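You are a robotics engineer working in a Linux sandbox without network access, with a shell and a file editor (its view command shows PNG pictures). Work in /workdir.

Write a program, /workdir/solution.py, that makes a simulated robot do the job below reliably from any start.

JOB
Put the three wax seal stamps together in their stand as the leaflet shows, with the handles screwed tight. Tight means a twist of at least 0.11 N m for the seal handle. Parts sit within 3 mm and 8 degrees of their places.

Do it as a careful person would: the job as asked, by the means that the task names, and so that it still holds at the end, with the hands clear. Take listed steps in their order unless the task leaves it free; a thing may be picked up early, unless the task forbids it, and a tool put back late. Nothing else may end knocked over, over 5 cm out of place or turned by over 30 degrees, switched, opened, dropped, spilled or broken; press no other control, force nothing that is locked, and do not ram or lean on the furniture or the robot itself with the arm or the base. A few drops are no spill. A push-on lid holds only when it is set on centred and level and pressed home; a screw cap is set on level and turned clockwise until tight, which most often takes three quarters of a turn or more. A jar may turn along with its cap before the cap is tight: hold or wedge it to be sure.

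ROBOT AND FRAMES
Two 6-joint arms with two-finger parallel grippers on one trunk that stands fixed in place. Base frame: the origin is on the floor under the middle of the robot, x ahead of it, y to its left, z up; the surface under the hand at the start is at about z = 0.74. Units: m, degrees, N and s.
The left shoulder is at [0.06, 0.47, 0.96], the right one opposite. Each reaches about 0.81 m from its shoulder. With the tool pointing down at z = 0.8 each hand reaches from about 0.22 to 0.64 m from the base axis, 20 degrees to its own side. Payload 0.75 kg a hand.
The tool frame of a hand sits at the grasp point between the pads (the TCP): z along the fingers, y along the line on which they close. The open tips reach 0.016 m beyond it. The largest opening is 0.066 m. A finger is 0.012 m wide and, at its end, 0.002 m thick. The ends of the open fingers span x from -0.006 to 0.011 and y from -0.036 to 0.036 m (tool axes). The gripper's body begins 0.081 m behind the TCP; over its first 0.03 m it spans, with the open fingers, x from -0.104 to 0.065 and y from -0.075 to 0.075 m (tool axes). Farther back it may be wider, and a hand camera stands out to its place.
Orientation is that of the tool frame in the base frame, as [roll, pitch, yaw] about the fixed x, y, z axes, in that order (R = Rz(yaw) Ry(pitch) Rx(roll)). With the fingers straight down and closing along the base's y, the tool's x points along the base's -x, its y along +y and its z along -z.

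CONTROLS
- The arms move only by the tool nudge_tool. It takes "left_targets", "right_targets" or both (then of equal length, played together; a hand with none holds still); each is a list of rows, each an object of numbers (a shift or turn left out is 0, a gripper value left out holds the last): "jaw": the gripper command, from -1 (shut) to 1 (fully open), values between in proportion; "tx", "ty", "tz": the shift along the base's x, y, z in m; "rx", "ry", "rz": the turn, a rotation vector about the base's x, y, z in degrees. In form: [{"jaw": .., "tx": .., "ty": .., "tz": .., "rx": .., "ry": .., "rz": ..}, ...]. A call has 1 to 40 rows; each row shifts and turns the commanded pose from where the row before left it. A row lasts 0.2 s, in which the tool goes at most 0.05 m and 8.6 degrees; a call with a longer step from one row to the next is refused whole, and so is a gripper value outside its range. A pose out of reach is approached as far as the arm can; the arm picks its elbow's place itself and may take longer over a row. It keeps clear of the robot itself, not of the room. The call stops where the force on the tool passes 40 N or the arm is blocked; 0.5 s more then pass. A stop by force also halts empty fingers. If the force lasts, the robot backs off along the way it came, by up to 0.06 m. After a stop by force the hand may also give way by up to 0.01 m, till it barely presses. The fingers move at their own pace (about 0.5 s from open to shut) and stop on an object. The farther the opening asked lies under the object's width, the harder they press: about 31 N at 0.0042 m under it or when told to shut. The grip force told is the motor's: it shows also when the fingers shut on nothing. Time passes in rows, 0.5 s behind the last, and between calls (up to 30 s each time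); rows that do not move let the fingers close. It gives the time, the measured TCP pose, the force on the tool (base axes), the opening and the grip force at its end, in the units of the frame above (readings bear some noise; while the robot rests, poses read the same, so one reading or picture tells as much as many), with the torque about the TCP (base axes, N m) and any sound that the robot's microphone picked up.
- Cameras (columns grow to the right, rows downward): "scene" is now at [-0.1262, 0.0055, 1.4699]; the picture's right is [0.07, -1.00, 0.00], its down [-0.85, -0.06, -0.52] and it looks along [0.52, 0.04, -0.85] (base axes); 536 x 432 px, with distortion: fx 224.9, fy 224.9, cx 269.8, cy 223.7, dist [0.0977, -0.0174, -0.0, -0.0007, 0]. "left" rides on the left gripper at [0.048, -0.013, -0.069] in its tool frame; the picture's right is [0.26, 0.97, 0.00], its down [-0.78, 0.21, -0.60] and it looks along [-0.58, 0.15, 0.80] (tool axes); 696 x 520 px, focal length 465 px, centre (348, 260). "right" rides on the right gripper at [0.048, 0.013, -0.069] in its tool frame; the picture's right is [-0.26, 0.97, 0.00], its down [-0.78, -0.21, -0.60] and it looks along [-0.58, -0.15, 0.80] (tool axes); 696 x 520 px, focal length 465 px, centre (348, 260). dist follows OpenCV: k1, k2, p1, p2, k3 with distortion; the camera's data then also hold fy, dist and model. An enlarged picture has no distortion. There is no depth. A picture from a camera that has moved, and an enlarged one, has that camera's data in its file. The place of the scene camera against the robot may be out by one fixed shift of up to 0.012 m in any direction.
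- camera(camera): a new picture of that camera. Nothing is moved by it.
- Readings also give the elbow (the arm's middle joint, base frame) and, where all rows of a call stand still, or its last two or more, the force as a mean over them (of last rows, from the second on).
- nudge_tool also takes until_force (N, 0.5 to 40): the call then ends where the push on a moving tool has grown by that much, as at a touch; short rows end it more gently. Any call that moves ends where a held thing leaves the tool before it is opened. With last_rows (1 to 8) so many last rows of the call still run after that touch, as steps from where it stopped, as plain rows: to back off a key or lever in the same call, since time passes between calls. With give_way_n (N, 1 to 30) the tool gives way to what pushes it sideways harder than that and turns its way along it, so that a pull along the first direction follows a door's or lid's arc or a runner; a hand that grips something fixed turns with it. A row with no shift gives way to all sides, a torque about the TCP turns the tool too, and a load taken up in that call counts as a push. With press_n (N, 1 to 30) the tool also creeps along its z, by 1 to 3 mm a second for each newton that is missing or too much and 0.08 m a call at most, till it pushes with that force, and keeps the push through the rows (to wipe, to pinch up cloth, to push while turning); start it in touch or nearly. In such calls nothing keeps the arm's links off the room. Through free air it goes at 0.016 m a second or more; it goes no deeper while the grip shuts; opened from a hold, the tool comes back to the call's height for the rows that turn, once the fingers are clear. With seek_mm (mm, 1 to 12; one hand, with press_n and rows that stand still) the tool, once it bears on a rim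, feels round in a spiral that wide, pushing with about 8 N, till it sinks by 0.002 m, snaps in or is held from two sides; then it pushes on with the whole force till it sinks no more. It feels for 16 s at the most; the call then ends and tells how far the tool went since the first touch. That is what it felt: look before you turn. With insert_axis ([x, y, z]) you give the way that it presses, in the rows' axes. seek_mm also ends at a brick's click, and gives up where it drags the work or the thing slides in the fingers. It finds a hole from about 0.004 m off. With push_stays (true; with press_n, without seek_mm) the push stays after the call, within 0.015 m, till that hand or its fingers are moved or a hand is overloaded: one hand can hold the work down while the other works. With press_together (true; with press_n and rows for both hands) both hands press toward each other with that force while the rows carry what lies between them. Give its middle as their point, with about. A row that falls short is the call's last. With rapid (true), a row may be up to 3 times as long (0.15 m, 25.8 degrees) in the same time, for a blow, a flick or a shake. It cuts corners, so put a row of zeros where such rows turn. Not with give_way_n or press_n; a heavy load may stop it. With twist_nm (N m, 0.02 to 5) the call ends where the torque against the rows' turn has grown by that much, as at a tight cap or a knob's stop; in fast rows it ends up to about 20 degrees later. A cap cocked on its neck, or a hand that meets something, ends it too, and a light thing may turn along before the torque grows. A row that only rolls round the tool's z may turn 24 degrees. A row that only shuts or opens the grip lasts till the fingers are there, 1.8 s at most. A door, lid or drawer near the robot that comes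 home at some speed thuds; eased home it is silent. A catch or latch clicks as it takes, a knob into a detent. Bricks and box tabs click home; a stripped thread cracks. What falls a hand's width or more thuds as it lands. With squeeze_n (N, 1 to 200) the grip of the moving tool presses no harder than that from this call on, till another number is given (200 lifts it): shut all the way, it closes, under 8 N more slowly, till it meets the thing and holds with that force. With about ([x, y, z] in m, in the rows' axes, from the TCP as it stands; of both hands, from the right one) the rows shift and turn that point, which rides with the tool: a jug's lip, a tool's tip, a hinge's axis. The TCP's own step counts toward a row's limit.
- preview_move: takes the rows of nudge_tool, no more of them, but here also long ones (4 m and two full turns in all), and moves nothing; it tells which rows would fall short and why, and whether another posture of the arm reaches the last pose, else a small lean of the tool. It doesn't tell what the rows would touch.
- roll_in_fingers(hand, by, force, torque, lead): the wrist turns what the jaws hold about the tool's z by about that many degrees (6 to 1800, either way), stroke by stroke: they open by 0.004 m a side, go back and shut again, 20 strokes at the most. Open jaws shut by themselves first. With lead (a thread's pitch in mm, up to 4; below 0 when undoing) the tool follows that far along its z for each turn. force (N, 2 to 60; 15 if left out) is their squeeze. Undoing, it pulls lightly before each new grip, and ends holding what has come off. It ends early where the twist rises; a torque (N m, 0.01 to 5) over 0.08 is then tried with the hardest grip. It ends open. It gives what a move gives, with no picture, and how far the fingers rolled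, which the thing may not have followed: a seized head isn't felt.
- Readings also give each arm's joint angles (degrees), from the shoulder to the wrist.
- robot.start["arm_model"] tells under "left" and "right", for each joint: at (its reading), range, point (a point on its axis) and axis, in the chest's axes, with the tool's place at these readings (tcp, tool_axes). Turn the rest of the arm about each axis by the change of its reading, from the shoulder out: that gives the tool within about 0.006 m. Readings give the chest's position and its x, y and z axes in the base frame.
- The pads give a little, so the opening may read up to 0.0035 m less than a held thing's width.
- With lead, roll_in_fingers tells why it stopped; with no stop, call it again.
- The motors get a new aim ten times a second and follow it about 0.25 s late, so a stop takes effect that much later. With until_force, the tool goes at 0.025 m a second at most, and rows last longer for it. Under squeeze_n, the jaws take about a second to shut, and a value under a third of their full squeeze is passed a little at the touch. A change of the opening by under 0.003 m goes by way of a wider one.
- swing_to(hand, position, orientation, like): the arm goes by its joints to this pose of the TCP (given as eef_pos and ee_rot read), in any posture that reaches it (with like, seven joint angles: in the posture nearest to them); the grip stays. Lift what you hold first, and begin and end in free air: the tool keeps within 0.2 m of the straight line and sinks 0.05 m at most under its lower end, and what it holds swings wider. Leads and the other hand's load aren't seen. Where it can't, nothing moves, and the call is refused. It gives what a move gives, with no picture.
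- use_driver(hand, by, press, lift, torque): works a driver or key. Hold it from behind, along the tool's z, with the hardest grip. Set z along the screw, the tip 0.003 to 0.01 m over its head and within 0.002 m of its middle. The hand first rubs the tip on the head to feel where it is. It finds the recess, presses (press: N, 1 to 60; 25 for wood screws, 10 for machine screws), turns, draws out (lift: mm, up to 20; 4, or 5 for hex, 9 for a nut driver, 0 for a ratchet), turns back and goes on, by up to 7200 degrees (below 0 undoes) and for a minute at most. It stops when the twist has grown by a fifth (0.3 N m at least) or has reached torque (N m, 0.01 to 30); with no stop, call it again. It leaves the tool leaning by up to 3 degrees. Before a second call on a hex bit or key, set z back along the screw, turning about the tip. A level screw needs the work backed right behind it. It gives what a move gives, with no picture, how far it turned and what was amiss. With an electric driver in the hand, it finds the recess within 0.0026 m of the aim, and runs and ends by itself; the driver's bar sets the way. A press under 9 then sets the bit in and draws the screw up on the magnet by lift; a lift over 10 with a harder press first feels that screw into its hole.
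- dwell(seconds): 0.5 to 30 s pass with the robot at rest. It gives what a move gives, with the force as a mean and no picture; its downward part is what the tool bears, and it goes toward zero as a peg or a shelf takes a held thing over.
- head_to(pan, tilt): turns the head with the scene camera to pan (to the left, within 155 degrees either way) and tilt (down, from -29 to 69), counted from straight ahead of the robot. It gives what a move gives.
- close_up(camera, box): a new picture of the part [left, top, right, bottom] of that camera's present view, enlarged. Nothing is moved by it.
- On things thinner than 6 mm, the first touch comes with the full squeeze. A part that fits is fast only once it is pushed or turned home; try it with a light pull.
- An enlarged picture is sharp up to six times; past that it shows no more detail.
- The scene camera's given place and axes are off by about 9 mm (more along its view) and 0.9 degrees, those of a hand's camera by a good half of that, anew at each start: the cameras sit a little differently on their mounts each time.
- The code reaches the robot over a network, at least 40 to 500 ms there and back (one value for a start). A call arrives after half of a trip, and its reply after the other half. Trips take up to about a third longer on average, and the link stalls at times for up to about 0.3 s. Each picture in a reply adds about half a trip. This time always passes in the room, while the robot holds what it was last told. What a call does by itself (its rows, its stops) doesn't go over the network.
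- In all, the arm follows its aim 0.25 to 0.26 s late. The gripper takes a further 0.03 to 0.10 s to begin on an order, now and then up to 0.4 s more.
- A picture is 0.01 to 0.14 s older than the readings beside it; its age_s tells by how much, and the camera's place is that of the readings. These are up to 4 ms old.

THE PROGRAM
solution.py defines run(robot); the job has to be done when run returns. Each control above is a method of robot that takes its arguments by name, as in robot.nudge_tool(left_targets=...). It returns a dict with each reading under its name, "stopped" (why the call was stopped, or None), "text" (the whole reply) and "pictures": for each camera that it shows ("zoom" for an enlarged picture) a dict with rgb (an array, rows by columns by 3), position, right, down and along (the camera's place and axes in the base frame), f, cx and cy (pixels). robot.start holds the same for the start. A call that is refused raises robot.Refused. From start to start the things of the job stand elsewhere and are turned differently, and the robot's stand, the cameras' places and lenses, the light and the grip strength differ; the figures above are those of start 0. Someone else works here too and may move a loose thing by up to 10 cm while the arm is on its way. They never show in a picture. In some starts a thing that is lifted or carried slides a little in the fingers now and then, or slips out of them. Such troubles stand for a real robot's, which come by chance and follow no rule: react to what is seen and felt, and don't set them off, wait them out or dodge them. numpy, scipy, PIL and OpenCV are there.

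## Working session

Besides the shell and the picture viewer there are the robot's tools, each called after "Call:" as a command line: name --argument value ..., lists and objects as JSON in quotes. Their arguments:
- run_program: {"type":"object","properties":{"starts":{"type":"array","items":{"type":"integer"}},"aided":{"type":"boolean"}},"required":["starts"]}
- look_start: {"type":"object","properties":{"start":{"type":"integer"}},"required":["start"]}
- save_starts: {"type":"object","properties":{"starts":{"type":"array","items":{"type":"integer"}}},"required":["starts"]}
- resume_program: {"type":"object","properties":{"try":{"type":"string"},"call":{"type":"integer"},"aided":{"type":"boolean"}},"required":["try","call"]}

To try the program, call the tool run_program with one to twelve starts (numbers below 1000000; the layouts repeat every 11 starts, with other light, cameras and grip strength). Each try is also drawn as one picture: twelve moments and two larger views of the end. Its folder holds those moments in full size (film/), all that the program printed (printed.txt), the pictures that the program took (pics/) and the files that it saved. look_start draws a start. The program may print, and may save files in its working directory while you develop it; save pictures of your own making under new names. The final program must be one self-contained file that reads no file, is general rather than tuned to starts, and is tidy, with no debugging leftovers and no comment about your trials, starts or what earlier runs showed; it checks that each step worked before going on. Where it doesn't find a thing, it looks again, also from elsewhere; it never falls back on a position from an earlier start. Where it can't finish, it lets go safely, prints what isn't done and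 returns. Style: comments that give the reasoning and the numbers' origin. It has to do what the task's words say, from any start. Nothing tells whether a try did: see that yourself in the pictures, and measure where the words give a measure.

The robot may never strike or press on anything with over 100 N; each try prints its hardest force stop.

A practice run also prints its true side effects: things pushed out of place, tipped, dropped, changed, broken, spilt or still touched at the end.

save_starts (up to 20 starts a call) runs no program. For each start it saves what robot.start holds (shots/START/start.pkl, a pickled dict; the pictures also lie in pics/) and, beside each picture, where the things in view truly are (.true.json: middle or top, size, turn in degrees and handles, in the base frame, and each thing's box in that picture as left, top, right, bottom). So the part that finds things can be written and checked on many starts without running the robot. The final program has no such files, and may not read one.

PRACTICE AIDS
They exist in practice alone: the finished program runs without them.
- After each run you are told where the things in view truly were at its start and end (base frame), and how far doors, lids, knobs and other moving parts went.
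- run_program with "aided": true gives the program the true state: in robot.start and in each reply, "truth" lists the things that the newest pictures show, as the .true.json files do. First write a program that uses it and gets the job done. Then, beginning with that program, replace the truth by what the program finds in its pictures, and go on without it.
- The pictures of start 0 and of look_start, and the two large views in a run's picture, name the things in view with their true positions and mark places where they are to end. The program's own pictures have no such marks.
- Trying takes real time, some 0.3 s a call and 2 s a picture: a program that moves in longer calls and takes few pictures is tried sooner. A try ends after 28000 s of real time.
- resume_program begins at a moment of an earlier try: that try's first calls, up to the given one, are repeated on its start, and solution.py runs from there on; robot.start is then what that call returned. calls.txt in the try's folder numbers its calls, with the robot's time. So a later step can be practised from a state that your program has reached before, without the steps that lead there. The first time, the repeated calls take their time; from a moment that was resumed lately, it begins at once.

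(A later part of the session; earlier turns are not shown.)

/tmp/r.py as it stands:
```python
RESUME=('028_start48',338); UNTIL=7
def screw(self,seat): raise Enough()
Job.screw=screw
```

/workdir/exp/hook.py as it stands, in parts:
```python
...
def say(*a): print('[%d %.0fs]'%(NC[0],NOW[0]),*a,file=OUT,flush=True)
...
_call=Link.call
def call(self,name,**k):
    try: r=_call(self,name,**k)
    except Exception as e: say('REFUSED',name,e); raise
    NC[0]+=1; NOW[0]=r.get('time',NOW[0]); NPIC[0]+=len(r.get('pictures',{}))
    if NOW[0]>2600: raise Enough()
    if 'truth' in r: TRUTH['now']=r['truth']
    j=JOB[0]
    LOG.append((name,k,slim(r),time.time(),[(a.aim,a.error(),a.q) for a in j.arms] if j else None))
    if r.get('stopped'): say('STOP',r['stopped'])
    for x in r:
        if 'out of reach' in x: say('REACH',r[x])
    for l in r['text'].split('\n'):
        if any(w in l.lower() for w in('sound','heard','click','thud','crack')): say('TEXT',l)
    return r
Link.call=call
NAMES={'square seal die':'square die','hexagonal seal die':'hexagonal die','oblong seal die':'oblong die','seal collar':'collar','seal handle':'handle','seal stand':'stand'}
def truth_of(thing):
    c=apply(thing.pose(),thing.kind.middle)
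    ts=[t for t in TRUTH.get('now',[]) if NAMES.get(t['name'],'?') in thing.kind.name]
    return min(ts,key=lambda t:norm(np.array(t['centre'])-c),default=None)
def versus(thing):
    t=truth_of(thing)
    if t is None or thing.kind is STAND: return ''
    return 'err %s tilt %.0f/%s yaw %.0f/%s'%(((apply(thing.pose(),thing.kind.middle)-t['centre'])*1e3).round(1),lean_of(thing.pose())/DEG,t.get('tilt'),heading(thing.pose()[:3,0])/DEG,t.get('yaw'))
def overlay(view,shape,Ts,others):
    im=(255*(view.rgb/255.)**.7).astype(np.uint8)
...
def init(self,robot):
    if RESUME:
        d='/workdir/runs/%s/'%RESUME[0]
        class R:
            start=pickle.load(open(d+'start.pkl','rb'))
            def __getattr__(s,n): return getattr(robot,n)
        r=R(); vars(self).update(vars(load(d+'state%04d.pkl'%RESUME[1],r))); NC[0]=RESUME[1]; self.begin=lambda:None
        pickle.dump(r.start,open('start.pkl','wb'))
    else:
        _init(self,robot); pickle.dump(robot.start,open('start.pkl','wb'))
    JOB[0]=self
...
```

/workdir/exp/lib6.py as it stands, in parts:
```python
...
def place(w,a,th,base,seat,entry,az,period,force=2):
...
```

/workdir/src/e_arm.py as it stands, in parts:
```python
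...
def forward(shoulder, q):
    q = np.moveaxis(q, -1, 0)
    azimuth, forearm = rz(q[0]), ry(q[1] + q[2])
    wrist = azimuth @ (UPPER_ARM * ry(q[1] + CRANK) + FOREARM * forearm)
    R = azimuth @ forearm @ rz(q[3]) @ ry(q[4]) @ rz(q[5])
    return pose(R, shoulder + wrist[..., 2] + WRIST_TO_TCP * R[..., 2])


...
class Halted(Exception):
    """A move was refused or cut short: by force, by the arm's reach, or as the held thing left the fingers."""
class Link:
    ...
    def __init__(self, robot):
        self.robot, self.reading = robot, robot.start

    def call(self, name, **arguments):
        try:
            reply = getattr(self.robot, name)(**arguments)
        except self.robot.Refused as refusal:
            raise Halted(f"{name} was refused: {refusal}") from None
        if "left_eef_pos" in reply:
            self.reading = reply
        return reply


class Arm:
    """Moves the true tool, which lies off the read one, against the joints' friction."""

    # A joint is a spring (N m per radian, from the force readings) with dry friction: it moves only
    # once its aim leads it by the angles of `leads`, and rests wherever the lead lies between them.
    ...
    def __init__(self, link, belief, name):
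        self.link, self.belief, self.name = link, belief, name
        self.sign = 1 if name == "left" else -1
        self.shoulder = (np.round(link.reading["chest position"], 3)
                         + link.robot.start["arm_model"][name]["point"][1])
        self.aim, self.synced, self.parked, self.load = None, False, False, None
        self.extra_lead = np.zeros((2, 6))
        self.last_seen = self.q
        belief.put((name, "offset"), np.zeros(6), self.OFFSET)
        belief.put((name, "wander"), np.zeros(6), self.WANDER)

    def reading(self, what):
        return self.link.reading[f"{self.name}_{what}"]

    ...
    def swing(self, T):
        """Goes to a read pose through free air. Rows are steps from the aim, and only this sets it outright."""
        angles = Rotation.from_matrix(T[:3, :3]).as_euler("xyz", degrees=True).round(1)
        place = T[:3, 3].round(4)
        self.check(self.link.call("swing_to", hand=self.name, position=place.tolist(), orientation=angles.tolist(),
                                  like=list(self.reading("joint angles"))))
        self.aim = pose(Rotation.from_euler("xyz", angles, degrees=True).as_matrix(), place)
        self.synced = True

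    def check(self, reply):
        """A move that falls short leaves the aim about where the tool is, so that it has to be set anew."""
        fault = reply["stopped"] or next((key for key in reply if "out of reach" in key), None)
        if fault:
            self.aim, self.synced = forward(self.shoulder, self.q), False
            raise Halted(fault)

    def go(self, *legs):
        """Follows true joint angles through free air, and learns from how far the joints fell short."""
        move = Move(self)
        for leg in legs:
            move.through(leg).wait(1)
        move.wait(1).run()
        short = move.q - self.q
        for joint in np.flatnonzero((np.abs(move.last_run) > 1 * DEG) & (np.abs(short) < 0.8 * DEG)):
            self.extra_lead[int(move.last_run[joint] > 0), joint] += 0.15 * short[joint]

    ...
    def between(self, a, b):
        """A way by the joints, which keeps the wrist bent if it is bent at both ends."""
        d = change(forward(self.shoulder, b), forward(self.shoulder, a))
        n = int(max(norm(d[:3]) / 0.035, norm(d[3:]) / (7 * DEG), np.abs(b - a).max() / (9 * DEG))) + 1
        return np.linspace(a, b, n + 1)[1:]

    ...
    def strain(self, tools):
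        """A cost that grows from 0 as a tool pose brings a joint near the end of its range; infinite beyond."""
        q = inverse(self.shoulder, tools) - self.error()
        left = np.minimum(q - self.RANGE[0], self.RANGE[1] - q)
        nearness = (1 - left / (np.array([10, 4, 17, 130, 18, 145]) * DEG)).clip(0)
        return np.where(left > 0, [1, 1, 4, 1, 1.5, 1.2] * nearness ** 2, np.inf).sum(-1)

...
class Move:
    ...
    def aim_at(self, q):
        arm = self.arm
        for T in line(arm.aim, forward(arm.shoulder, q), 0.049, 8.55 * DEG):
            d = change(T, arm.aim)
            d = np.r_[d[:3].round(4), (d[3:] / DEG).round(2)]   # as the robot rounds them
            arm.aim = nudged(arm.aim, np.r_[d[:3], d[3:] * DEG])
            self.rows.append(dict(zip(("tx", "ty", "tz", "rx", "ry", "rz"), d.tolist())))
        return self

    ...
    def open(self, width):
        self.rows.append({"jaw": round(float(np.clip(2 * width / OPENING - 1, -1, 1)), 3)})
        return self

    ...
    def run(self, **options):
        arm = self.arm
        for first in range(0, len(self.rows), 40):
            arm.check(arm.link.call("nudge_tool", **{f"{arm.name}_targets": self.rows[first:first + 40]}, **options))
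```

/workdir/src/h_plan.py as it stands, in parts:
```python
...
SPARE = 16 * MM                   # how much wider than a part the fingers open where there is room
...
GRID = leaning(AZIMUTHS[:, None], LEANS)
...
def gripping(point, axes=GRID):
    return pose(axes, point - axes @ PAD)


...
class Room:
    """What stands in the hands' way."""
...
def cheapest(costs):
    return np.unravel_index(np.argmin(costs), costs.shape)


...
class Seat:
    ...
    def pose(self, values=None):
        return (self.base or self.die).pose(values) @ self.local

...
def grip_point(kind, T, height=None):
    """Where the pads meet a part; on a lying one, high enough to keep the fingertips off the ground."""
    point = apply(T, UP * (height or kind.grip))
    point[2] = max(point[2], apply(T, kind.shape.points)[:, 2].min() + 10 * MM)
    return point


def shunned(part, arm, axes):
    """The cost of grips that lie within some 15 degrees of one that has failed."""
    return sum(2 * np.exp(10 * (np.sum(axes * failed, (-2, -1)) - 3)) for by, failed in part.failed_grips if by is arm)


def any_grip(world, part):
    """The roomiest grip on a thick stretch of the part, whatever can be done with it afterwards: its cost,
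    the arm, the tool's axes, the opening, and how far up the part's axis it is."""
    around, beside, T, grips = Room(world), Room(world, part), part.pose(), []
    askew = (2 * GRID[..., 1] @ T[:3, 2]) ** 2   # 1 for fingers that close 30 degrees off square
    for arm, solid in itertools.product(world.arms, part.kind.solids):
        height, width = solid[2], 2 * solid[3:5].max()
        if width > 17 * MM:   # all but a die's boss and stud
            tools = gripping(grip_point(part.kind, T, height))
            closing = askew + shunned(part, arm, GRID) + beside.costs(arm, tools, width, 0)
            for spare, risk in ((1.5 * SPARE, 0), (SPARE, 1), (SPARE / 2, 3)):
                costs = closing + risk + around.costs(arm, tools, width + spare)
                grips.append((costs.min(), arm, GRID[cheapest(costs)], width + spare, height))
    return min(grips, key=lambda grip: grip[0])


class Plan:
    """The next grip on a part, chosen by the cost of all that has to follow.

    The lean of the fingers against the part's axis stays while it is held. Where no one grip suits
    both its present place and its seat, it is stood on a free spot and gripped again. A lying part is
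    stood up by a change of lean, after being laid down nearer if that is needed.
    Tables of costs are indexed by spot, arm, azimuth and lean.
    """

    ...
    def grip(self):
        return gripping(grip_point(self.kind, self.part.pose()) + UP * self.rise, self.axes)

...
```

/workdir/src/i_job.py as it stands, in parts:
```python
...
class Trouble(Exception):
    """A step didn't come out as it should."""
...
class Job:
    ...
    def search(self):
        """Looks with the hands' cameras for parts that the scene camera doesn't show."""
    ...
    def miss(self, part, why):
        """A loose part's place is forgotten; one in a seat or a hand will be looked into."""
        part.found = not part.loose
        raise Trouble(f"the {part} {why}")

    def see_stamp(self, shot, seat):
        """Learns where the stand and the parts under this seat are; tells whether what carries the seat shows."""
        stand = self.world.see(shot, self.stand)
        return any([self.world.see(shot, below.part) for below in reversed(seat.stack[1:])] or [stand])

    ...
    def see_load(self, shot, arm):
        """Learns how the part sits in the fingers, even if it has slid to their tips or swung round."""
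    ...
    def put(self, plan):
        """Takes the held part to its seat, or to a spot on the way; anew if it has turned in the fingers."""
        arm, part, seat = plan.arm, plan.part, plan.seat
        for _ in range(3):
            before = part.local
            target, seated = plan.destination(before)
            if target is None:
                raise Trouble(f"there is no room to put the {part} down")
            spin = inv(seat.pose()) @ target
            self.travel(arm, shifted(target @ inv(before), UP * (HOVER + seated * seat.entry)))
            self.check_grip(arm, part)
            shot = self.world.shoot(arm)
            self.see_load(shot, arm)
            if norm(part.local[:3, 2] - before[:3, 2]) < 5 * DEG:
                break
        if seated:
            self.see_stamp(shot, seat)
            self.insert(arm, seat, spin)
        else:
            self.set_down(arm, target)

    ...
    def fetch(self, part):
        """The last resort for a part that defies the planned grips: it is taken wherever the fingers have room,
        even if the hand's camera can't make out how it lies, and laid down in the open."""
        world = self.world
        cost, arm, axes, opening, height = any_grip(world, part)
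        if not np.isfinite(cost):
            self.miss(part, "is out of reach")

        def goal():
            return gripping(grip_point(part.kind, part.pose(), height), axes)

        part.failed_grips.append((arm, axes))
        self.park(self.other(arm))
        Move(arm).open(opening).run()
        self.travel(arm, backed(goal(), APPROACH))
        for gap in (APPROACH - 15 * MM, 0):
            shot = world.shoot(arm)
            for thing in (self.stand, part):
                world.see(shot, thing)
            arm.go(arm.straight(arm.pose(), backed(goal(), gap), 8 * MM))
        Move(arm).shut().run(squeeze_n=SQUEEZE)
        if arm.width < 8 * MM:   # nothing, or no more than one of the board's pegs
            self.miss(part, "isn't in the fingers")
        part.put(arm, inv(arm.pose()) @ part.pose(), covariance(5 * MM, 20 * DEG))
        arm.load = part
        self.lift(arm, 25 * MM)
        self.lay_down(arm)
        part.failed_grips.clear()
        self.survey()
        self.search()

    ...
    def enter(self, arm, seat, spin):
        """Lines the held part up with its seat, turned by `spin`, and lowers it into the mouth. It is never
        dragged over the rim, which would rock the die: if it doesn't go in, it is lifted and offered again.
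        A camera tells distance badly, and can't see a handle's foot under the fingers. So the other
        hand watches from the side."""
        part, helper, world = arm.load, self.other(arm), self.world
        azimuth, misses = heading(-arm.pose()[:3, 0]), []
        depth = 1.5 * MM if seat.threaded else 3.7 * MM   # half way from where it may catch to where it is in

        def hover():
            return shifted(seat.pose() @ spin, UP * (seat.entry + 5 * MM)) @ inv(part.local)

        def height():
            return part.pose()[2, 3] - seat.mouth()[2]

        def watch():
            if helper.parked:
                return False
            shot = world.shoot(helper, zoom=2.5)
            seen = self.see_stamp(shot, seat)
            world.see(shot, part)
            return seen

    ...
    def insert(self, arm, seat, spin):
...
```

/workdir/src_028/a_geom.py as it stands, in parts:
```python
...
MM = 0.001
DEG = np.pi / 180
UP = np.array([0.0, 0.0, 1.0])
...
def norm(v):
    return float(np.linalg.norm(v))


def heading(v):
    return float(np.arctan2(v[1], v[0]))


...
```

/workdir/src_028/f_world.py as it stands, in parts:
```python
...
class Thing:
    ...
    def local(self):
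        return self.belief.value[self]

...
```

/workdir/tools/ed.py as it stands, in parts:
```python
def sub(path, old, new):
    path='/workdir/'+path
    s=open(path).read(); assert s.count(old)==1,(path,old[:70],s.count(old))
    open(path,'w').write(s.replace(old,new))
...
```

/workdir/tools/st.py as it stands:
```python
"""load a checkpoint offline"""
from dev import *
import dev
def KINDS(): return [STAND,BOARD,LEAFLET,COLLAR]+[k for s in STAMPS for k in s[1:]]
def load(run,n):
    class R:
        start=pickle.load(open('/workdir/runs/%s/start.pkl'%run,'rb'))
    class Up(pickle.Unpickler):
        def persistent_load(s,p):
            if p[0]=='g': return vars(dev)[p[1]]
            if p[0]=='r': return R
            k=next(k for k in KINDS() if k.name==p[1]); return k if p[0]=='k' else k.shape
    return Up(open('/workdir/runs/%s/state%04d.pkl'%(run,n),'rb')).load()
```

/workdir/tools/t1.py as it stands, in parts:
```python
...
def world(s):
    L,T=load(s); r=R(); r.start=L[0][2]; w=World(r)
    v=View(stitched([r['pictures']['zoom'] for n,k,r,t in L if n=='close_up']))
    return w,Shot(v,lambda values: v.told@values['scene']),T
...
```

```bash
cd /workdir && cp -r src src_033 && python3 - <<'E'
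import sys; sys.path.insert(0,'tools')
from ed import *
sub('src/e_arm.py','''        self.robot, self.reading = robot, robot.start
''','''        self.robot, self.reading, self.arms = robot, robot.start, []
''')
sub('src/e_arm.py','''        if "left_eef_pos" in reply:
            self.reading = reply
        return reply
''','''        if "left_eef_pos" in reply:
            self.reading = reply
        fault = reply.get("stopped") or next((key for key in reply if "out of reach" in key), None)
        if fault:   # that leaves the aims of both arms about where the tools are, so they have to be set anew
            for arm in self.arms:
                arm.aim, arm.synced = forward(arm.shoulder, arm.q), False
            raise Halted(fault)
        return reply
''')
between('src/e_arm.py','    def check(self, reply):','    def go(self','')
sub('src/e_arm.py','''        self.check(self.link.call("swing_to", hand=self.name, position=place.tolist(), orientation=angles.tolist(),
                                  like=list(self.reading("joint angles"))))
''','''        self.link.call("swing_to", hand=self.name, position=place.tolist(), orientation=angles.tolist(),
                       like=list(self.reading("joint angles")))
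''')
sub('src/e_arm.py','''        arm = self.arm
        for first in range(0, len(self.rows), 40):
            arm.check(arm.link.call("nudge_tool", **{f"{arm.name}_targets": self.rows[first:first + 40]}, **options))
''','''        for first in range(0, len(self.rows), 40):
            self.arm.link.call("nudge_tool", **{f"{self.arm.name}_targets": self.rows[first:first + 40]}, **options)
''')
sub('src/e_arm.py','''        self.last_seen = self.q
        belief.put((name, "offset")''','''        self.last_seen = self.q
        link.arms.append(self)
        belief.put((name, "offset")''')
sub('src/e_arm.py','''        short = move.q - self.q
        for joint in np.flatnonzero((np.abs(move.last_run) > 1 * DEG) & (np.abs(short) < 0.8 * DEG)):
''','''        short = (move.q - self.q).clip(-0.5 * DEG, 0.5 * DEG)
        for joint in np.flatnonzero(np.abs(move.last_run) > 1 * DEG):
''')
E
sed -n 48,75p src/e_arm.py; grep -n "def check\|def go" src/e_arm.py; cat tools/ed.py; cat exp/x_res.py; cat mk.sh
```

```text
class Link:
    """The robot's controls, and its newest readings."""

    def __init__(self, robot):
        self.robot, self.reading, self.arms = robot, robot.start, []

    def call(self, name, **arguments):
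        try:
            reply = getattr(self.robot, name)(**arguments)
        except self.robot.Refused as refusal:
            raise Halted(f"{name} was refused: {refusal}") from None
        if "left_eef_pos" in reply:
            self.reading = reply
        fault = reply.get("stopped") or next((key for key in reply if "out of reach" in key), None)
        if fault:   # that leaves the aims of both arms about where the tools are, so they have to be set anew
            for arm in self.arms:
                arm.aim, arm.synced = forward(arm.shoulder, arm.q), False
            raise Halted(fault)
        return reply


class Arm:
    """Moves the true tool, which lies off the read one, against the joints' friction."""

    # A joint is a spring (N m per radian, from the force readings) with dry friction: it moves only
    # once its aim leads it by the angles of `leads`, and rests wherever the lead lies between them.
    STIFFNESS = np.array([1.6, 2.2, 2.8, 0.7, 0.8, 0.4]) / DEG
134:    def go(self, *legs):
def sub(path, old, new):
    path='/workdir/'+path
    s=open(path).read(); assert s.count(old)==1,(path,old[:70],s.count(old))
    open(path,'w').write(s.replace(old,new))
def between(path, a, b, new):
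    """replaces from the start of a up to (not including) b"""
    path='/workdir/'+path
    s=open(path).read(); assert s.count(a)==1,(path,a,s.count(a)); i=s.index(a); j=s.index(b,i+1) if b else len(s)
    open(path,'w').write(s[:i]+new+s[j:])

# ---- resume, stop once the given seat is done
_bring=Job.bring
def bring(self,seat):
    if self.seats[UNTIL].done: raise Enough()
    return _bring(self,seat)
Job.bring=bring
#!/bin/bash
cat src/*.py exp/hook.py "$@" > solution.py
```

```bash
cd /workdir && python3 - <<'E'
import sys; sys.path.insert(0,'tools')
from ed import *
between('src/h_plan.py','def any_grip','class Plan:','''def any_grip(world, part):
    """The best grip that there is room for, whatever can be done with the part afterwards: its cost, the arm,
    the tool's axes, the opening, how far up the part's axis it is, and how far above that."""
    around, beside, T, grips = Room(world), Room(world, part), part.pose(), []
    askew = (2 * GRID[..., 1] @ T[:3, 2]) ** 2   # 1 for fingers that close 30 degrees off square
    for arm, solid in itertools.product(world.arms, part.kind.solids):
        height, width = solid[2], 2 * solid[3:5].max()
        for rise in np.arange(0, width / 3, 4 * MM):   # the fingertips still reach to its middle
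            tools = gripping(grip_point(part.kind, T, height) + UP * rise)
            closing = askew + shunned(part, arm, GRID) + beside.costs(arm, tools, width, 0)
            closing += rise / (2 * MM) + 3 * (width < 17 * MM)   # at a die's boss or stud, its base may be in the way
            for spare, risk in ((1.5 * SPARE, 0), (SPARE, 1), (SPARE / 2, 3)):
                costs = closing + risk + around.costs(arm, tools, width + spare)
                grips.append((costs.min(), arm, GRID[cheapest(costs)], width + spare, height, rise))
    return min(grips, key=lambda grip: grip[0])


''')
sub('src/i_job.py','''        cost, arm, axes, opening, height = any_grip(world, part)
        if not np.isfinite(cost):
            self.miss(part, "is out of reach")

        def goal():
            return gripping(grip_point(part.kind, part.pose(), height), axes)
''','''        cost, arm, axes, opening, height, rise = any_grip(world, part)
        if not np.isfinite(cost):
            self.miss(part, "is out of reach")

        def goal():
            return gripping(grip_point(part.kind, part.pose(), height) + UP * rise, axes)
''')
sub('src/i_job.py','''        if arm.width < 8 * MM:   # nothing, or no more than one of the board's pegs
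''','''        if arm.width < 3 * MM:
''')
sub('src/i_job.py','''        azimuth, misses = heading(-arm.pose()[:3, 0]), []
''','''        azimuth, held, misses = heading(-arm.pose()[:3, 0]), part.local, []
''')
sub('src/i_job.py','''            self.see_load(shot, arm)
            if not any([self.see_stamp(shot, seat), watch()]):
''','''            self.see_load(shot, arm)
            if norm(part.local[:3, 2] - held[:3, 2]) > 5 * DEG and not np.isfinite(arm.strain(hover())):
                raise Trouble(f"the {part} has turned in the fingers, too far for the arm to follow")
            if not any([self.see_stamp(shot, seat), watch()]):
''')
E
cat > /tmp/t.py <<'E'
import sys,time; sys.path.insert(0,'tools')
import st; from dev import *
j=st.load('033_start70',122); p=j.world.dies[2]; print(p.pose()); t=time.time()
g=any_grip(j.world,p); print(g[0],g[1].name,g[2],g[3:],time.time()-t)
E
python3 /tmp/t.py
```

```text
[[-0.01 -0.04  1.    0.58]
 [ 0.03  1.    0.04  0.08]
 [-1.    0.03 -0.    0.76]
 [ 0.    0.    0.    1.  ]]
7.988253153394891 left [[-0.82  0.    0.57]
 [ 0.    1.    0.  ]
 [-0.57  0.   -0.82]] (np.float64(0.04), np.float64(0.0165), np.float64(0.004)) 1.0755360126495361
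```

```bash
cd /workdir && python3 - <<'E'
import sys; sys.path.insert(0,'tools')
from ed import *
sub('src/h_plan.py','''    """The best grip that there is room for, whatever can be done with the part afterwards: its cost, the arm,
    the tool's axes, the opening, how far up the part's axis it is, and how far above that."""''','''    """The roomiest grip on a thick stretch of the part, whatever can be done with it afterwards: its cost,
    the arm, the tool's axes, the opening, how far up the part's axis it is, and how far above that."""''')
sub('src/h_plan.py','''    for arm, solid in itertools.product(world.arms, part.kind.solids):
''','''    for arm, solid in itertools.product(world.arms, part.kind.solids[:2]):   # all but a die's stud
''')
sub('src/h_plan.py','''# at a die's boss or stud, its base may be in the way''','''# at a die's boss, its base may be in the way''')
sub('src/i_job.py','''        if arm.width < 3 * MM:
            self.miss(part, "isn't in the fingers")
        part.put(arm, inv''','''        if arm.width < 8 * MM:   # nothing, or no more than one of the board's pegs
            self.miss(part, "isn't in the fingers")
        part.put(arm, inv''')
sub('exp/hook.py','''NC[0]=RESUME[1]; self.begin=lambda:None
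''','''NC[0]=RESUME[1]; self.begin=lambda:None; self.world.link.arms=self.arms
''')
sub('exp/hook.py','''    try: r=_call(self,name,**k)
    except Exception as e: say('REFUSED',name,e); raise
''','''    fault=None
    try: r=_call(self,name,**k)
    except Halted as e:
        if 'refused' in str(e): say('REFUSED',name,e); raise
        r=self.reading; fault=e
''')
sub('exp/hook.py','''say('TEXT',l)
    return r
''','''say('TEXT',l)
    if fault: raise fault
    return r
''')
E
python3 /tmp/t.py; echo "RESUME=('033_start70',122); UNTIL=1" > /tmp/r.py; ./mk.sh exp/x_res.py /tmp/r.py; (python3 tools/mock.py 22 25 2>&1 | tail -5)
```

```text
[[-0.01 -0.04  1.    0.58]
 [ 0.03  1.    0.04  0.08]
 [-1.    0.03 -0.    0.76]
 [ 0.    0.    0.    1.  ]]
7.988253153394891 left [[-0.82  0.    0.57]
 [ 0.    1.    0.  ]
 [-0.57  0.   -0.82]] (np.float64(0.04), np.float64(0.0165), np.float64(0.004)) 0.9538164138793945
L0 seed 0 ok picks 11 sim 972 pics 97 cpu 17 []
L3 seed 0 ok picks 14 sim 1120 pics 113 cpu 28 []
```

Call:
resume_program --try "033_start70" --call 122 --aided true

```text
start 70: the program ran to its end; ended at 301 s after 82 calls; force stops 0; side effects: none; picture: runs/034_start70/film.png
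truly, at the start (base frame, m): square seal die middle [0.476, 0.341, 0.761], turned -168.0 degrees; seal collar middle [0.438, 0.26, 0.755], turned 54.0 degrees; hexagonal seal die middle [0.631, -0.16, 0.765], turned -112.0 degrees; seal collar middle [0.508, -0.132, 0.755], turned 17.0 degrees; oblong seal die middle [0.59, 0.185, 0.77], turned 74.0 degrees; seal collar middle [0.383, 0.066, 0.746], turned -170.0 degrees; seal handle middle [0.536, -0.281, 0.754], turned -3.0 degrees; seal handle middle [0.354, 0.203, 0.776], turned 101.0 degrees; seal handle middle [0.305, -0.149, 0.776], turned -104.0 degrees; seal project board middle [0.515, 0.02, 0.748], turned -90.0 degrees; seal stand middle [0.54, 0.02, 0.76], turned -90.0 degrees; wax seal leaflet middle [0.786, 0.018, 0.873], turned -94.0 degrees
truly, at the end (base frame, m): square seal die middle [0.539, 0.081, 0.786], turned -180.0 degrees; hexagonal seal die middle [0.631, -0.16, 0.765], turned -111.0 degrees; seal collar middle [0.508, -0.132, 0.755], turned 17.0 degrees; oblong seal die middle [0.539, -0.04, 0.786], turned 89.0 degrees; seal collar middle [0.383, 0.066, 0.746], turned -170.0 degrees; seal handle middle [0.536, -0.281, 0.754], turned -3.0 degrees; seal handle middle [0.354, 0.203, 0.776], turned 101.0 degrees; seal handle middle [0.305, -0.149, 0.776], turned -104.0 degrees; seal stand middle [0.539, 0.02, 0.76], turned -90.0 degrees; seal project board middle [0.515, 0.02, 0.748], turned -90.0 degrees; wax seal leaflet middle [0.786, 0.018, 0.873], turned -94.0 degrees
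ENOUGH
sim 301 s, 204 calls, 20 pictures, cpu 18
```

```bash
cd /workdir && ./mk.sh
```

```text
(no output)
```

Call:
run_program --starts '[77,78,79,80,81,82,83,84,85,86,87]' --aided true

```text
start 77: the program ran to its end; ended at 1230 s after 516 calls; force stops 0; side effects: none; picture: runs/035_start77/film.png
truly, at the start (base frame, m): square seal die middle [0.457, -0.084, 0.77], turned -126.0 degrees; hexagonal seal die middle [0.267, 0.261, 0.761], turned 69.0 degrees; seal collar middle [0.351, 0.055, 0.746], turned -98.0 degrees; oblong seal die middle [0.505, 0.195, 0.77], turned 31.0 degrees; seal collar middle [0.481, -0.233, 0.755], turned -68.0 degrees; seal handle middle [0.526, -0.244, 0.785], turned -120.0 degrees; seal handle middle [0.578, 0.224, 0.785], turned 124.0 degrees; seal handle middle [0.307, -0.098, 0.776], turned -71.0 degrees; seal project board middle [0.515, 0.02, 0.748], turned -90.0 degrees; seal stand middle [0.54, 0.02, 0.76], turned -90.0 degrees
truly, at the end (base frame, m): square seal die middle [0.54, 0.08, 0.786], turned -93.0 degrees; hexagonal seal die middle [0.54, 0.02, 0.786], turned 145.0 degrees; oblong seal die middle [0.54, -0.041, 0.786], turned 88.0 degrees; seal handle middle [0.54, 0.08, 0.835], turned -61.0 degrees; seal handle middle [0.54, 0.02, 0.835], turned 142.0 degrees; seal handle middle [0.54, -0.041, 0.835], turned -123.0 degrees
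All three stamps stand assembled and tight.
sim 1226 s, 516 calls, 120 pictures, cpu 79

start 78: the program ran to its end; ended at 1011 s after 467 calls; force stops 0; side effects: none; picture: runs/035_start78/film.png
truly, at the start (base frame, m): square seal die middle [0.374, -0.067, 0.761], turned -110.0 degrees; seal collar middle [0.667, 0.317, 0.746], turned -123.0 degrees; hexagonal seal die middle [0.602, 0.198, 0.77], turned 109.0 degrees; seal collar middle [0.478, 0.22, 0.755], turned 77.0 degrees; oblong seal die middle [0.365, 0.316, 0.761], turned 23.0 degrees; seal collar middle [0.622, -0.273, 0.746], turned 40.0 degrees; seal handle middle [0.598, -0.212, 0.785], turned -34.0 degrees; seal handle middle [0.373, 0.188, 0.776], turned -17.0 degrees; seal handle middle [0.52, -0.136, 0.785], turned 78.0 degrees; seal project board middle [0.515, 0.02, 0.748], turned -90.0 degrees; seal stand middle [0.54, 0.02, 0.76], turned -90.0 degrees
truly, at the end (base frame, m): seal collar middle [0.54, 0.081, 0.792], turned -168.0 degrees; hexagonal seal die middle [0.54, 0.02, 0.786], turned 85.0 degrees; oblong seal die middle [0.539, -0.04, 0.786], turned -92.0 degrees; seal handle middle [0.54, 0.08, 0.835], turned 32.0 degrees; seal handle middle [0.54, 0.02, 0.835], turned -62.0 degrees; seal handle middle [0.539, -0.04, 0.835], turned 68.0 degrees
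All three stamps stand assembled and tight.
sim 1010 s, 467 calls, 107 pictures, cpu 68

start 79: the program ran to its end; ended at 1354 s after 533 calls; force stops 0; side effects: none; picture: runs/035_start79/film.png
truly, at the start (base frame, m): square seal die middle [0.549, -0.187, 0.77], turned -33.0 degrees; seal collar middle [0.384, 0.237, 0.746], turned 91.0 degrees; hexagonal seal die middle [0.58, 0.274, 0.77], turned 142.0 degrees; seal collar middle [0.481, -0.114, 0.755], turned -114.0 degrees; oblong seal die middle [0.345, 0.102, 0.761], turned 65.0 degrees; seal collar middle [0.439, -0.243, 0.755], turned 130.0 degrees; seal handle middle [0.379, -0.062, 0.753], turned 85.0 degrees; seal handle middle [0.315, 0.266, 0.776], turned 136.0 degrees; seal handle middle [0.452, 0.16, 0.785], turned 116.0 degrees; seal project board middle [0.515, 0.02, 0.748], turned -90.0 degrees; seal stand middle [0.54, 0.02, 0.76], turned -90.0 degrees
truly, at the end (base frame, m): square seal die middle [0.54, 0.081, 0.786], turned -93.0 degrees; hexagonal seal die middle [0.54, 0.021, 0.786], turned 145.0 degrees; oblong seal die middle [0.54, -0.039, 0.786], turned 88.0 degrees; seal handle middle [0.54, 0.081, 0.835], turned 7.0 degrees; seal handle middle [0.54, 0.021, 0.835], turned -171.0 degrees; seal handle middle [0.54, -0.039, 0.835], turned 75.0 degrees
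Trouble: the red handle doesn't show square in its seat.
All three stamps stand assembled and tight.
sim 1348 s, 533 calls, 131 pictures, cpu 92

start 80: the program ran to its end; ended at 1440 s after 573 calls; force stops 0; side effects: none; picture: runs/035_start80/film.png
truly, at the start (base frame, m): square seal die middle [0.62, -0.265, 0.77], turned 174.0 degrees; seal collar middle [0.661, 0.12, 0.755], turned 162.0 degrees; hexagonal seal die middle [0.565, -0.248, 0.77], turned 43.0 degrees; seal collar middle [0.447, 0.098, 0.748], turned 89.0 degrees; oblong seal die middle [0.488, 0.232, 0.77], turned -146.0 degrees; seal collar middle [0.479, 0.038, 0.755], turned 15.0 degrees; seal handle middle [0.695, -0.189, 0.755], turned 95.0 degrees; seal handle middle [0.548, 0.269, 0.776], turned -19.0 degrees; seal handle middle [0.383, 0.001, 0.776], turned 29.0 degrees; seal project board middle [0.565, -0.03, 0.748], turned -90.0 degrees; seal stand middle [0.59, -0.03, 0.76], turned -90.0 degrees
truly, at the end (base frame, m): square seal die middle [0.591, 0.031, 0.786], turned 177.0 degrees; hexagonal seal die middle [0.59, -0.029, 0.786], turned 85.0 degrees; oblong seal die middle [0.59, -0.089, 0.786], turned 88.0 degrees; seal handle middle [0.591, 0.031, 0.835], turned -11.0 degrees; seal handle middle [0.59, -0.029, 0.835], turned -137.0 degrees; seal handle middle [0.59, -0.089, 0.835], turned 45.0 degrees
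Trouble: the square die isn't where it was.
All three stamps stand assembled and tight.
sim 1435 s, 573 calls, 140 pictures, cpu 93

start 81: the program ran to its end; ended at 1219 s after 520 calls; force stops 0; side effects: none; picture: runs/035_start81/film.png
truly, at the start (base frame, m): square seal die middle [0.476, 0.341, 0.761], turned -168.0 degrees; seal collar middle [0.438, 0.26, 0.755], turned 54.0 degrees; hexagonal seal die middle [0.631, -0.16, 0.765], turned -112.0 degrees; seal collar middle [0.508, -0.132, 0.755], turned 17.0 degrees; oblong seal die middle [0.59, 0.185, 0.77], turned 74.0 degrees; seal collar middle [0.383, 0.066, 0.746], turned -170.0 degrees; seal handle middle [0.535, -0.281, 0.754], turned -3.0 degrees; seal handle middle [0.354, 0.202, 0.776], turned 101.0 degrees; seal handle middle [0.305, -0.149, 0.776], turned -104.0 degrees; seal project board middle [0.515, 0.02, 0.748], turned -90.0 degrees; seal stand middle [0.54, 0.02, 0.76], turned -90.0 degrees
truly, at the end (base frame, m): square seal die middle [0.54, 0.08, 0.786], turned 177.0 degrees; seal collar middle [0.539, 0.08, 0.792], turned 18.0 degrees; hexagonal seal die middle [0.54, 0.02, 0.786], turned 25.0 degrees; oblong seal die middle [0.539, -0.04, 0.786], turned 88.0 degrees; seal handle middle [0.54, 0.08, 0.835], turned -41.0 degrees; seal handle middle [0.54, 0.02, 0.835], turned 35.0 degrees; seal handle middle [0.539, -0.04, 0.835], turned -155.0 degrees
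Trouble: the red handle doesn't show square in its seat.
All three stamps stand assembled and tight.
sim 1216 s, 520 calls, 131 pictures, cpu 80

start 82: the program ran to its end; ended at 1323 s after 561 calls; force stops 0; side effects: none; picture: runs/035_start82/film.png
truly, at the start (base frame, m): square seal die middle [0.612, -0.237, 0.77], turned -47.0 degrees; seal collar middle [0.628, -0.099, 0.746], turned 137.0 degrees; hexagonal seal die middle [0.51, 0.369, 0.761], turned -175.0 degrees; seal collar middle [0.596, 0.319, 0.746], turned 15.0 degrees; oblong seal die middle [0.337, 0.117, 0.761], turned -145.0 degrees; seal collar middle [0.604, -0.191, 0.755], turned 53.0 degrees; seal handle middle [0.457, 0.028, 0.785], turned 5.0 degrees; seal handle middle [0.523, 0.27, 0.785], turned 101.0 degrees; seal handle middle [0.445, -0.281, 0.753], turned -1.0 degrees; seal project board middle [0.515, 0.02, 0.748], turned -90.0 degrees; seal stand middle [0.54, 0.02, 0.76], turned -90.0 degrees; wax seal leaflet middle [0.795, 0.008, 0.873], turned -93.0 degrees
truly, at the end (base frame, m): square seal die middle [0.54, 0.079, 0.786], turned -3.0 degrees; hexagonal seal die middle [0.54, 0.019, 0.786], turned -155.0 degrees; oblong seal die middle [0.539, -0.04, 0.786], turned -92.0 degrees; seal handle middle [0.54, 0.079, 0.835], turned 22.0 degrees; seal handle middle [0.54, 0.02, 0.835], turned 45.0 degrees; seal handle middle [0.539, -0.04, 0.835], turned 161.0 degrees
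All three stamps stand assembled and tight.
sim 1320 s, 561 calls, 128 pictures, cpu 87

start 83: the program ran to its end; ended at 1053 s after 473 calls; force stops 0; side effects: none; picture: runs/035_start83/film.png
truly, at the start (base frame, m): square seal die middle [0.516, 0.219, 0.77], turned 88.0 degrees; seal collar middle [0.532, -0.129, 0.755], turned -12.0 degrees; hexagonal seal die middle [0.356, -0.123, 0.761], turned -100.0 degrees; seal collar middle [0.571, 0.212, 0.755], turned 135.0 degrees; oblong seal die middle [0.369, -0.011, 0.761], turned 115.0 degrees; seal collar middle [0.384, -0.196, 0.746], turned 180.0 degrees; seal handle middle [0.561, -0.234, 0.785], turned 24.0 degrees; seal handle middle [0.337, 0.158, 0.776], turned -169.0 degrees; seal handle middle [0.47, 0.109, 0.785], turned -163.0 degrees; seal stand middle [0.54, 0.02, 0.76], turned -90.0 degrees; seal project board middle [0.515, 0.02, 0.748], turned -90.0 degrees
truly, at the end (base frame, m): square seal die middle [0.54, 0.081, 0.786], turned 87.0 degrees; hexagonal seal die middle [0.54, 0.021, 0.786], turned -95.0 degrees; seal collar middle [0.54, 0.081, 0.792], turned 96.0 degrees; oblong seal die middle [0.539, -0.039, 0.786], turned 88.0 degrees; seal handle middle [0.54, 0.081, 0.835], turned 73.0 degrees; seal handle middle [0.54, 0.021, 0.835], turned -98.0 degrees; seal handle middle [0.539, -0.039, 0.835], turned -169.0 degrees
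Trouble: the square die isn't where it was.
All three stamps stand assembled and tight.
sim 1052 s, 473 calls, 122 pictures, cpu 91

start 84: the program ran to its end; ended at 1033 s after 469 calls; force stops 0; side effects: none; picture: runs/035_start84/film.png
truly, at the start (base frame, m): square seal die middle [0.652, 0.246, 0.761], turned -9.0 degrees; seal collar middle [0.584, 0.215, 0.755], turned -1.0 degrees; hexagonal seal die middle [0.413, 0.273, 0.761], turned 66.0 degrees; seal collar middle [0.343, 0.131, 0.746], turned 43.0 degrees; oblong seal die middle [0.539, 0.211, 0.77], turned 12.0 degrees; seal collar middle [0.417, -0.053, 0.755], turned -97.0 degrees; seal handle middle [0.593, -0.246, 0.785], turned -30.0 degrees; seal handle middle [0.345, -0.007, 0.776], turned -125.0 degrees; seal handle middle [0.371, -0.184, 0.776], turned -176.0 degrees; seal project board middle [0.515, -0.03, 0.748], turned -90.0 degrees; seal stand middle [0.54, -0.03, 0.76], turned -90.0 degrees
truly, at the end (base frame, m): square seal die middle [0.541, 0.031, 0.786], turned -3.0 degrees; hexagonal seal die middle [0.54, -0.029, 0.786], turned -35.0 degrees; oblong seal die middle [0.54, -0.089, 0.786], turned -92.0 degrees; seal handle middle [0.541, 0.031, 0.835], turned 26.0 degrees; seal handle middle [0.54, -0.029, 0.835], turned -105.0 degrees; seal handle middle [0.54, -0.089, 0.835], turned -142.0 degrees
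All three stamps stand assembled and tight.
sim 1031 s, 469 calls, 112 pictures, cpu 78

start 85: the program ran to its end; ended at 1275 s after 559 calls; force stops 0; side effects: none; picture: runs/035_start85/film.png
truly, at the start (base frame, m): square seal die middle [0.408, 0.143, 0.761], turned 114.0 degrees; seal collar middle [0.537, -0.104, 0.755], turned -111.0 degrees; hexagonal seal die middle [0.416, -0.178, 0.761], turned 40.0 degrees; oblong seal die middle [0.605, 0.33, 0.761], turned -121.0 degrees; seal collar middle [0.682, 0.12, 0.748], turned -91.0 degrees; seal handle middle [0.504, -0.048, 0.785], turned -34.0 degrees; seal handle middle [0.424, 0.01, 0.776], turned 61.0 degrees; seal handle middle [0.552, -0.174, 0.785], turned 72.0 degrees; seal project board middle [0.565, 0.02, 0.748], turned -90.0 degrees; seal stand middle [0.59, 0.02, 0.76], turned -90.0 degrees
truly, at the end (base frame, m): square seal die middle [0.59, 0.079, 0.786], turned 177.0 degrees; hexagonal seal die middle [0.59, 0.019, 0.786], turned 85.0 degrees; oblong seal die middle [0.589, -0.041, 0.786], turned -92.0 degrees; seal handle middle [0.59, 0.079, 0.835], turned -25.0 degrees; seal handle middle [0.59, 0.019, 0.835], turned 114.0 degrees; seal handle middle [0.589, -0.041, 0.835], turned 124.0 degrees
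Trouble: the square die isn't where it was.
All three stamps stand assembled and tight.
sim 1272 s, 559 calls, 135 pictures, cpu 91

start 86: the program ran to its end; ended at 1217 s after 509 calls; force stops 0; side effects: none; picture: runs/035_start86/film.png
truly, at the start (base frame, m): square seal die middle [0.422, 0.182, 0.77], turned 87.0 degrees; seal collar middle [0.626, 0.276, 0.748], turned -92.0 degrees; hexagonal seal die middle [0.57, -0.204, 0.77], turned -84.0 degrees; seal collar middle [0.519, 0.284, 0.755], turned -56.0 degrees; oblong seal die middle [0.498, 0.226, 0.77], turned -77.0 degrees; seal collar middle [0.641, -0.131, 0.746], turned 112.0 degrees; seal handle middle [0.336, 0.004, 0.776], turned 31.0 degrees; seal handle middle [0.365, 0.231, 0.776], turned -146.0 degrees; seal handle middle [0.367, -0.19, 0.776], turned -23.0 degrees; seal project board middle [0.515, 0.02, 0.748], turned -90.0 degrees; seal stand middle [0.54, 0.02, 0.76], turned -90.0 degrees
truly, at the end (base frame, m): square seal die middle [0.54, 0.081, 0.786], turned 87.0 degrees; hexagonal seal die middle [0.54, 0.021, 0.786], turned -95.0 degrees; seal collar middle [0.54, 0.081, 0.792], turned -60.0 degrees; oblong seal die middle [0.54, -0.039, 0.786], turned -92.0 degrees; seal handle middle [0.54, 0.081, 0.835], turned 67.0 degrees; seal handle middle [0.54, 0.021, 0.835], turned 147.0 degrees; seal handle middle [0.54, -0.039, 0.835], turned -72.0 degrees
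Trouble: the collar isn't where it was.
All three stamps stand assembled and tight.
sim 1214 s, 509 calls, 128 pictures, cpu 89

start 87: the program ran to its end; ended at 1364 s after 559 calls; force stops 0; side effects: none; picture: runs/035_start87/film.png
truly, at the start (base frame, m): square seal die middle [0.381, -0.197, 0.761], turned 126.0 degrees; seal collar middle [0.399, 0.076, 0.748], turned 87.0 degrees; hexagonal seal die middle [0.606, -0.084, 0.77], turned 104.0 degrees; seal collar middle [0.595, 0.153, 0.755], turned -110.0 degrees; oblong seal die middle [0.416, 0.236, 0.761], turned -100.0 degrees; seal collar middle [0.542, -0.225, 0.755], turned -77.0 degrees; seal handle middle [0.572, -0.281, 0.785], turned 169.0 degrees; seal handle middle [0.521, 0.176, 0.785], turned -109.0 degrees; seal handle middle [0.353, -0.278, 0.776], turned 11.0 degrees; seal stand middle [0.54, -0.08, 0.76], turned -90.0 degrees; seal project board middle [0.515, -0.08, 0.748], turned -90.0 degrees
truly, at the end (base frame, m): square seal die middle [0.54, -0.02, 0.786], turned 177.0 degrees; hexagonal seal die middle [0.54, -0.08, 0.786], turned 85.0 degrees; oblong seal die middle [0.54, -0.139, 0.786], turned -92.0 degrees; seal handle middle [0.54, -0.02, 0.835], turned 171.0 degrees; seal handle middle [0.54, -0.08, 0.835], turned -175.0 degrees; seal handle middle [0.54, -0.139, 0.835], turned -11.0 degrees
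All three stamps stand assembled and tight.
sim 1357 s, 559 calls, 139 pictures, cpu 92
```

```bash
cd /workdir; for s in 79 81; do echo == $s; grep -n -B7 "RAISED the red" runs/035_start$s/dbg.txt | grep -v RAISED | head -8 | sed -E 's/ +/ /g' | cut -c1-190; done; echo; grep -h "is_filled.*handle" runs/035_*/dbg.txt | sed -E 's/.*-> //; s/cpu.*//; s/ +/ /g' | awk '{print}' | python3 -c "
import sys,re,numpy as np
z=[float(re.findall(r'[-\d.]+',l.split('off')[1])[2]) for l in sys.stdin]
print(np.histogram(z,bins=np.arange(-7,4,.5)))"
```

```text
== 79
356-[365 858s] lower -> None l [538.6 80.8 861.8] az-8 l26 bend50 w26.2 F[ 6. -8. 12.] M[0.08 0.19 0.12] foot [ 2.55 -1.12 -2.86] it 1 truth ([0.541, 0.081, 0.84], 1) cpu 0.0
357-[369 872s] withdraw -> None l [545.7 103.3 904.1] az-99 l26 bend29 w43.2 F[-4. 1. -8.] M[-0.22 -0.22 0.06] cpu 0.0
358-[370 872s] see True #204 l stand sup 0.61 n 128 sur 1.8 d [ 0.2 -0.1 -1.2 0.2 -0.2 0. ] 0.2s 
359-[370 872s] see None #205 l square die sup 0.00 n 0 sur 0.0 d [0. 0. 0. 0. 0. 0.] 0.0s 
360-[370 872s] see None #206 l collar sup 0.00 n 0 sur 0.0 d [0. 0. 0. 0. 0. 0.] 0.0s 
361-[370 872s] see True #207 l red handle sup 0.59 n 146 sur 4.2 d [ 0.7 1.7 3.2 -1.2 0.9 0.2] 0.1s err [-0. 1.1 -0.5] tilt 2/0 yaw -1/-49.0
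362-[370 872s] is_filled -> False red handle off [ 0.4 0.4 2.1 -1.3 1. 0. ] cpu 0.1
== 81
356-[359 770s] lower -> None l [545. 82.5 871.5] az-7 l25 bend46 w26.2 F[ 8. -7. 12.] M[0.13 0.31 0.09] foot [ 1.96 0.19 -3.66] it 1 truth ([0.54, 0.08, 0.84], 1) cpu 0.0
357-[363 782s] withdraw -> None l [545.9 101.5 913.3] az-90 l25 bend34 w43.2 F[ 23. -14. -0.] M[-0.19 -0.29 0.19] cpu 0.0
358-[364 782s] see True #198 l stand sup 0.59 n 123 sur 1.5 d [ 0.3 -0.9 -0.4 -0.4 0.3 0.2] 0.2s 
359-[364 782s] see None #199 l square die sup 0.00 n 0 sur 0.0 d [0. 0. 0. 0. 0. 0.] 0.0s 
360-[364 782s] see None #200 l collar sup 0.00 n 0 sur 0.0 d [0. 0. 0. 0. 0. 0.] 0.0s 
361-[364 782s] see True #201 l red handle sup 0.63 n 127 sur 2.7 d [ 0.7 1. 3. -0. 0.3 -0.1] 0.1s err [3.2 2.8 3.1] tilt 0/0 yaw -0/-93.0
362-[364 782s] is_filled -> False red handle off [ 0.4 0.2 2.2 -0.1 0.5 -0. ] cpu 0.2

(array([ 0,  0,  1,  2, 38, 27, 15, 11, 13, 11,  9, 17, 10,  8, 12,  8,  6,
        1,  2,  0,  0]), array([-7. , -6.5, -6. , -5.5, -5. , -4.5, -4. , -3.5, -3. , -2.5, -2. ,
       -1.5, -1. , -0.5,  0. ,  0.5,  1. ,  1.5,  2. ,  2.5,  3. ,  3.5]))
```

```bash
cd /workdir && python3 - <<'E'
import glob,re,numpy as np
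np.set_printoptions(precision=2,linewidth=200,suppress=True)
for d in sorted(glob.glob('runs/035_*')):
    cur=[];out=[]
    for l in open(d+'/dbg.txt'):
        m=re.search(r'stroke (\d+) \[(.*?)\] (\w+)',l)
        if m:
            if m[2].strip(): cur.append(float(m[2]))
            if m[3]=='True':
                out.append('%s deg rise %.2f'%(m[1],min(cur[-3:])-np.median(cur[:-3]))); cur=[]
    txt=open(d+'/dbg.txt').read()
    print(d[5:],out,'offers',txt.count('trim ->'),'stops',txt.count('STOP'),'heard',txt.count('TEXT'))
E
ls runs/035_start77 | grep -v -E '^fit|^state'; grep -i -h -E "tight|twist|torque|N m" runs/035_start77/*.txt | grep -v stroke | head -5
```

```text
035_start77 ['1762 deg rise 0.24', '1770 deg rise 0.15', '2220 deg rise 0.04'] offers 10 stops 0 heard 0
035_start78 ['1665 deg rise 0.16', '1770 deg rise 0.20', '1778 deg rise 0.27'] offers 9 stops 0 heard 0
035_start79 ['2153 deg rise 0.13', '1770 deg rise 0.24', '1762 deg rise 0.18'] offers 10 stops 0 heard 0
035_start80 ['1620 deg rise 0.21', '1635 deg rise 0.12', '1740 deg rise 0.22'] offers 10 stops 0 heard 0
035_start81 ['1980 deg rise 0.12', '1763 deg rise 0.31', '1770 deg rise 0.15'] offers 10 stops 0 heard 0
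035_start82 ['1762 deg rise 0.21', '1763 deg rise 0.21', '1665 deg rise 0.15'] offers 13 stops 0 heard 0
035_start83 ['1762 deg rise 0.21', '1763 deg rise 0.17', '1778 deg rise 0.18'] offers 9 stops 0 heard 0
035_start84 ['1740 deg rise 0.22', '1725 deg rise 0.13', '1770 deg rise 0.22'] offers 10 stops 0 heard 0
035_start85 ['1605 deg rise 0.18', '1703 deg rise 0.23', '1643 deg rise 0.18'] offers 11 stops 0 heard 0
035_start86 ['1703 deg rise 0.24', '1770 deg rise 0.17', '1740 deg rise 0.22'] offers 9 stops 0 heard 0
035_start87 ['1770 deg rise 0.15', '1808 deg rise 0.18', '1763 deg rise 0.12'] offers 11 stops 0 heard 0
calls.txt
dbg.txt
film
film.png
log.pkl
pics
printed.txt
solution.py
start.pkl
All three stamps stand assembled and tight.
```

```bash
cd /workdir && grep -E "stroke|screw " runs/035_start77/dbg.txt | tail -26 | sed -E 's/ +/ /g' | cut -c1-120
```

```text
[410 920s] stroke 1530 [0.35] False ([0.54, 0.08, 0.835], -60.0)
[412 931s] stroke 1650 [0.41] False ([0.54, 0.08, 0.835], -60.0)
[414 941s] stroke 1770 [0.37] True ([0.54, 0.08, 0.835], -61.0)
[419 950s] screw -> None cpu 3.4
[453 1014s] screw seat yellow handle
[459 1027s] stroke 82 [] False ([0.54, -0.039, 0.84], -175.0)
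[461 1037s] stroke 195 [0.29] False ([0.54, -0.04, 0.839], 73.0)
[463 1046s] stroke 307 [0.23] False ([0.54, -0.04, 0.839], -40.0)
[465 1056s] stroke 420 [0.21] False ([0.54, -0.04, 0.838], -153.0)
[468 1065s] stroke 532 [0.26] False ([0.54, -0.04, 0.838], 95.0)
[470 1075s] stroke 645 [0.25] False ([0.54, -0.04, 0.838], -19.0)
[472 1085s] stroke 758 [0.25] False ([0.54, -0.04, 0.837], -132.0)
[474 1094s] stroke 870 [0.26] False ([0.54, -0.04, 0.837], 115.0)
[477 1104s] stroke 982 [0.27] False ([0.54, -0.04, 0.837], 2.0)
[479 1114s] stroke 1095 [0.26] False ([0.54, -0.04, 0.836], -111.0)
[481 1124s] stroke 1208 [0.26] False ([0.54, -0.04, 0.836], 137.0)
[483 1133s] stroke 1320 [0.25] False ([0.54, -0.04, 0.835], 24.0)
[486 1142s] stroke 1433 [0.3] False ([0.54, -0.04, 0.835], -89.0)
[488 1153s] stroke 1545 [0.41] False ([0.54, -0.04, 0.835], -119.0)
[490 1162s] stroke 1658 [0.35] False ([0.54, -0.04, 0.835], -120.0)
[492 1172s] stroke 1770 [0.42] False ([0.54, -0.04, 0.835], -120.0)
[495 1181s] stroke 1883 [0.33] False ([0.54, -0.04, 0.835], -121.0)
[497 1191s] stroke 1995 [0.4] False ([0.54, -0.04, 0.835], -122.0)
[499 1201s] stroke 2108 [0.37] False ([0.54, -0.04, 0.835], -122.0)
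[501 1210s] stroke 2220 [0.3] True ([0.54, -0.041, 0.835], -123.0)
[506 1220s] screw -> None cpu 4.6
```

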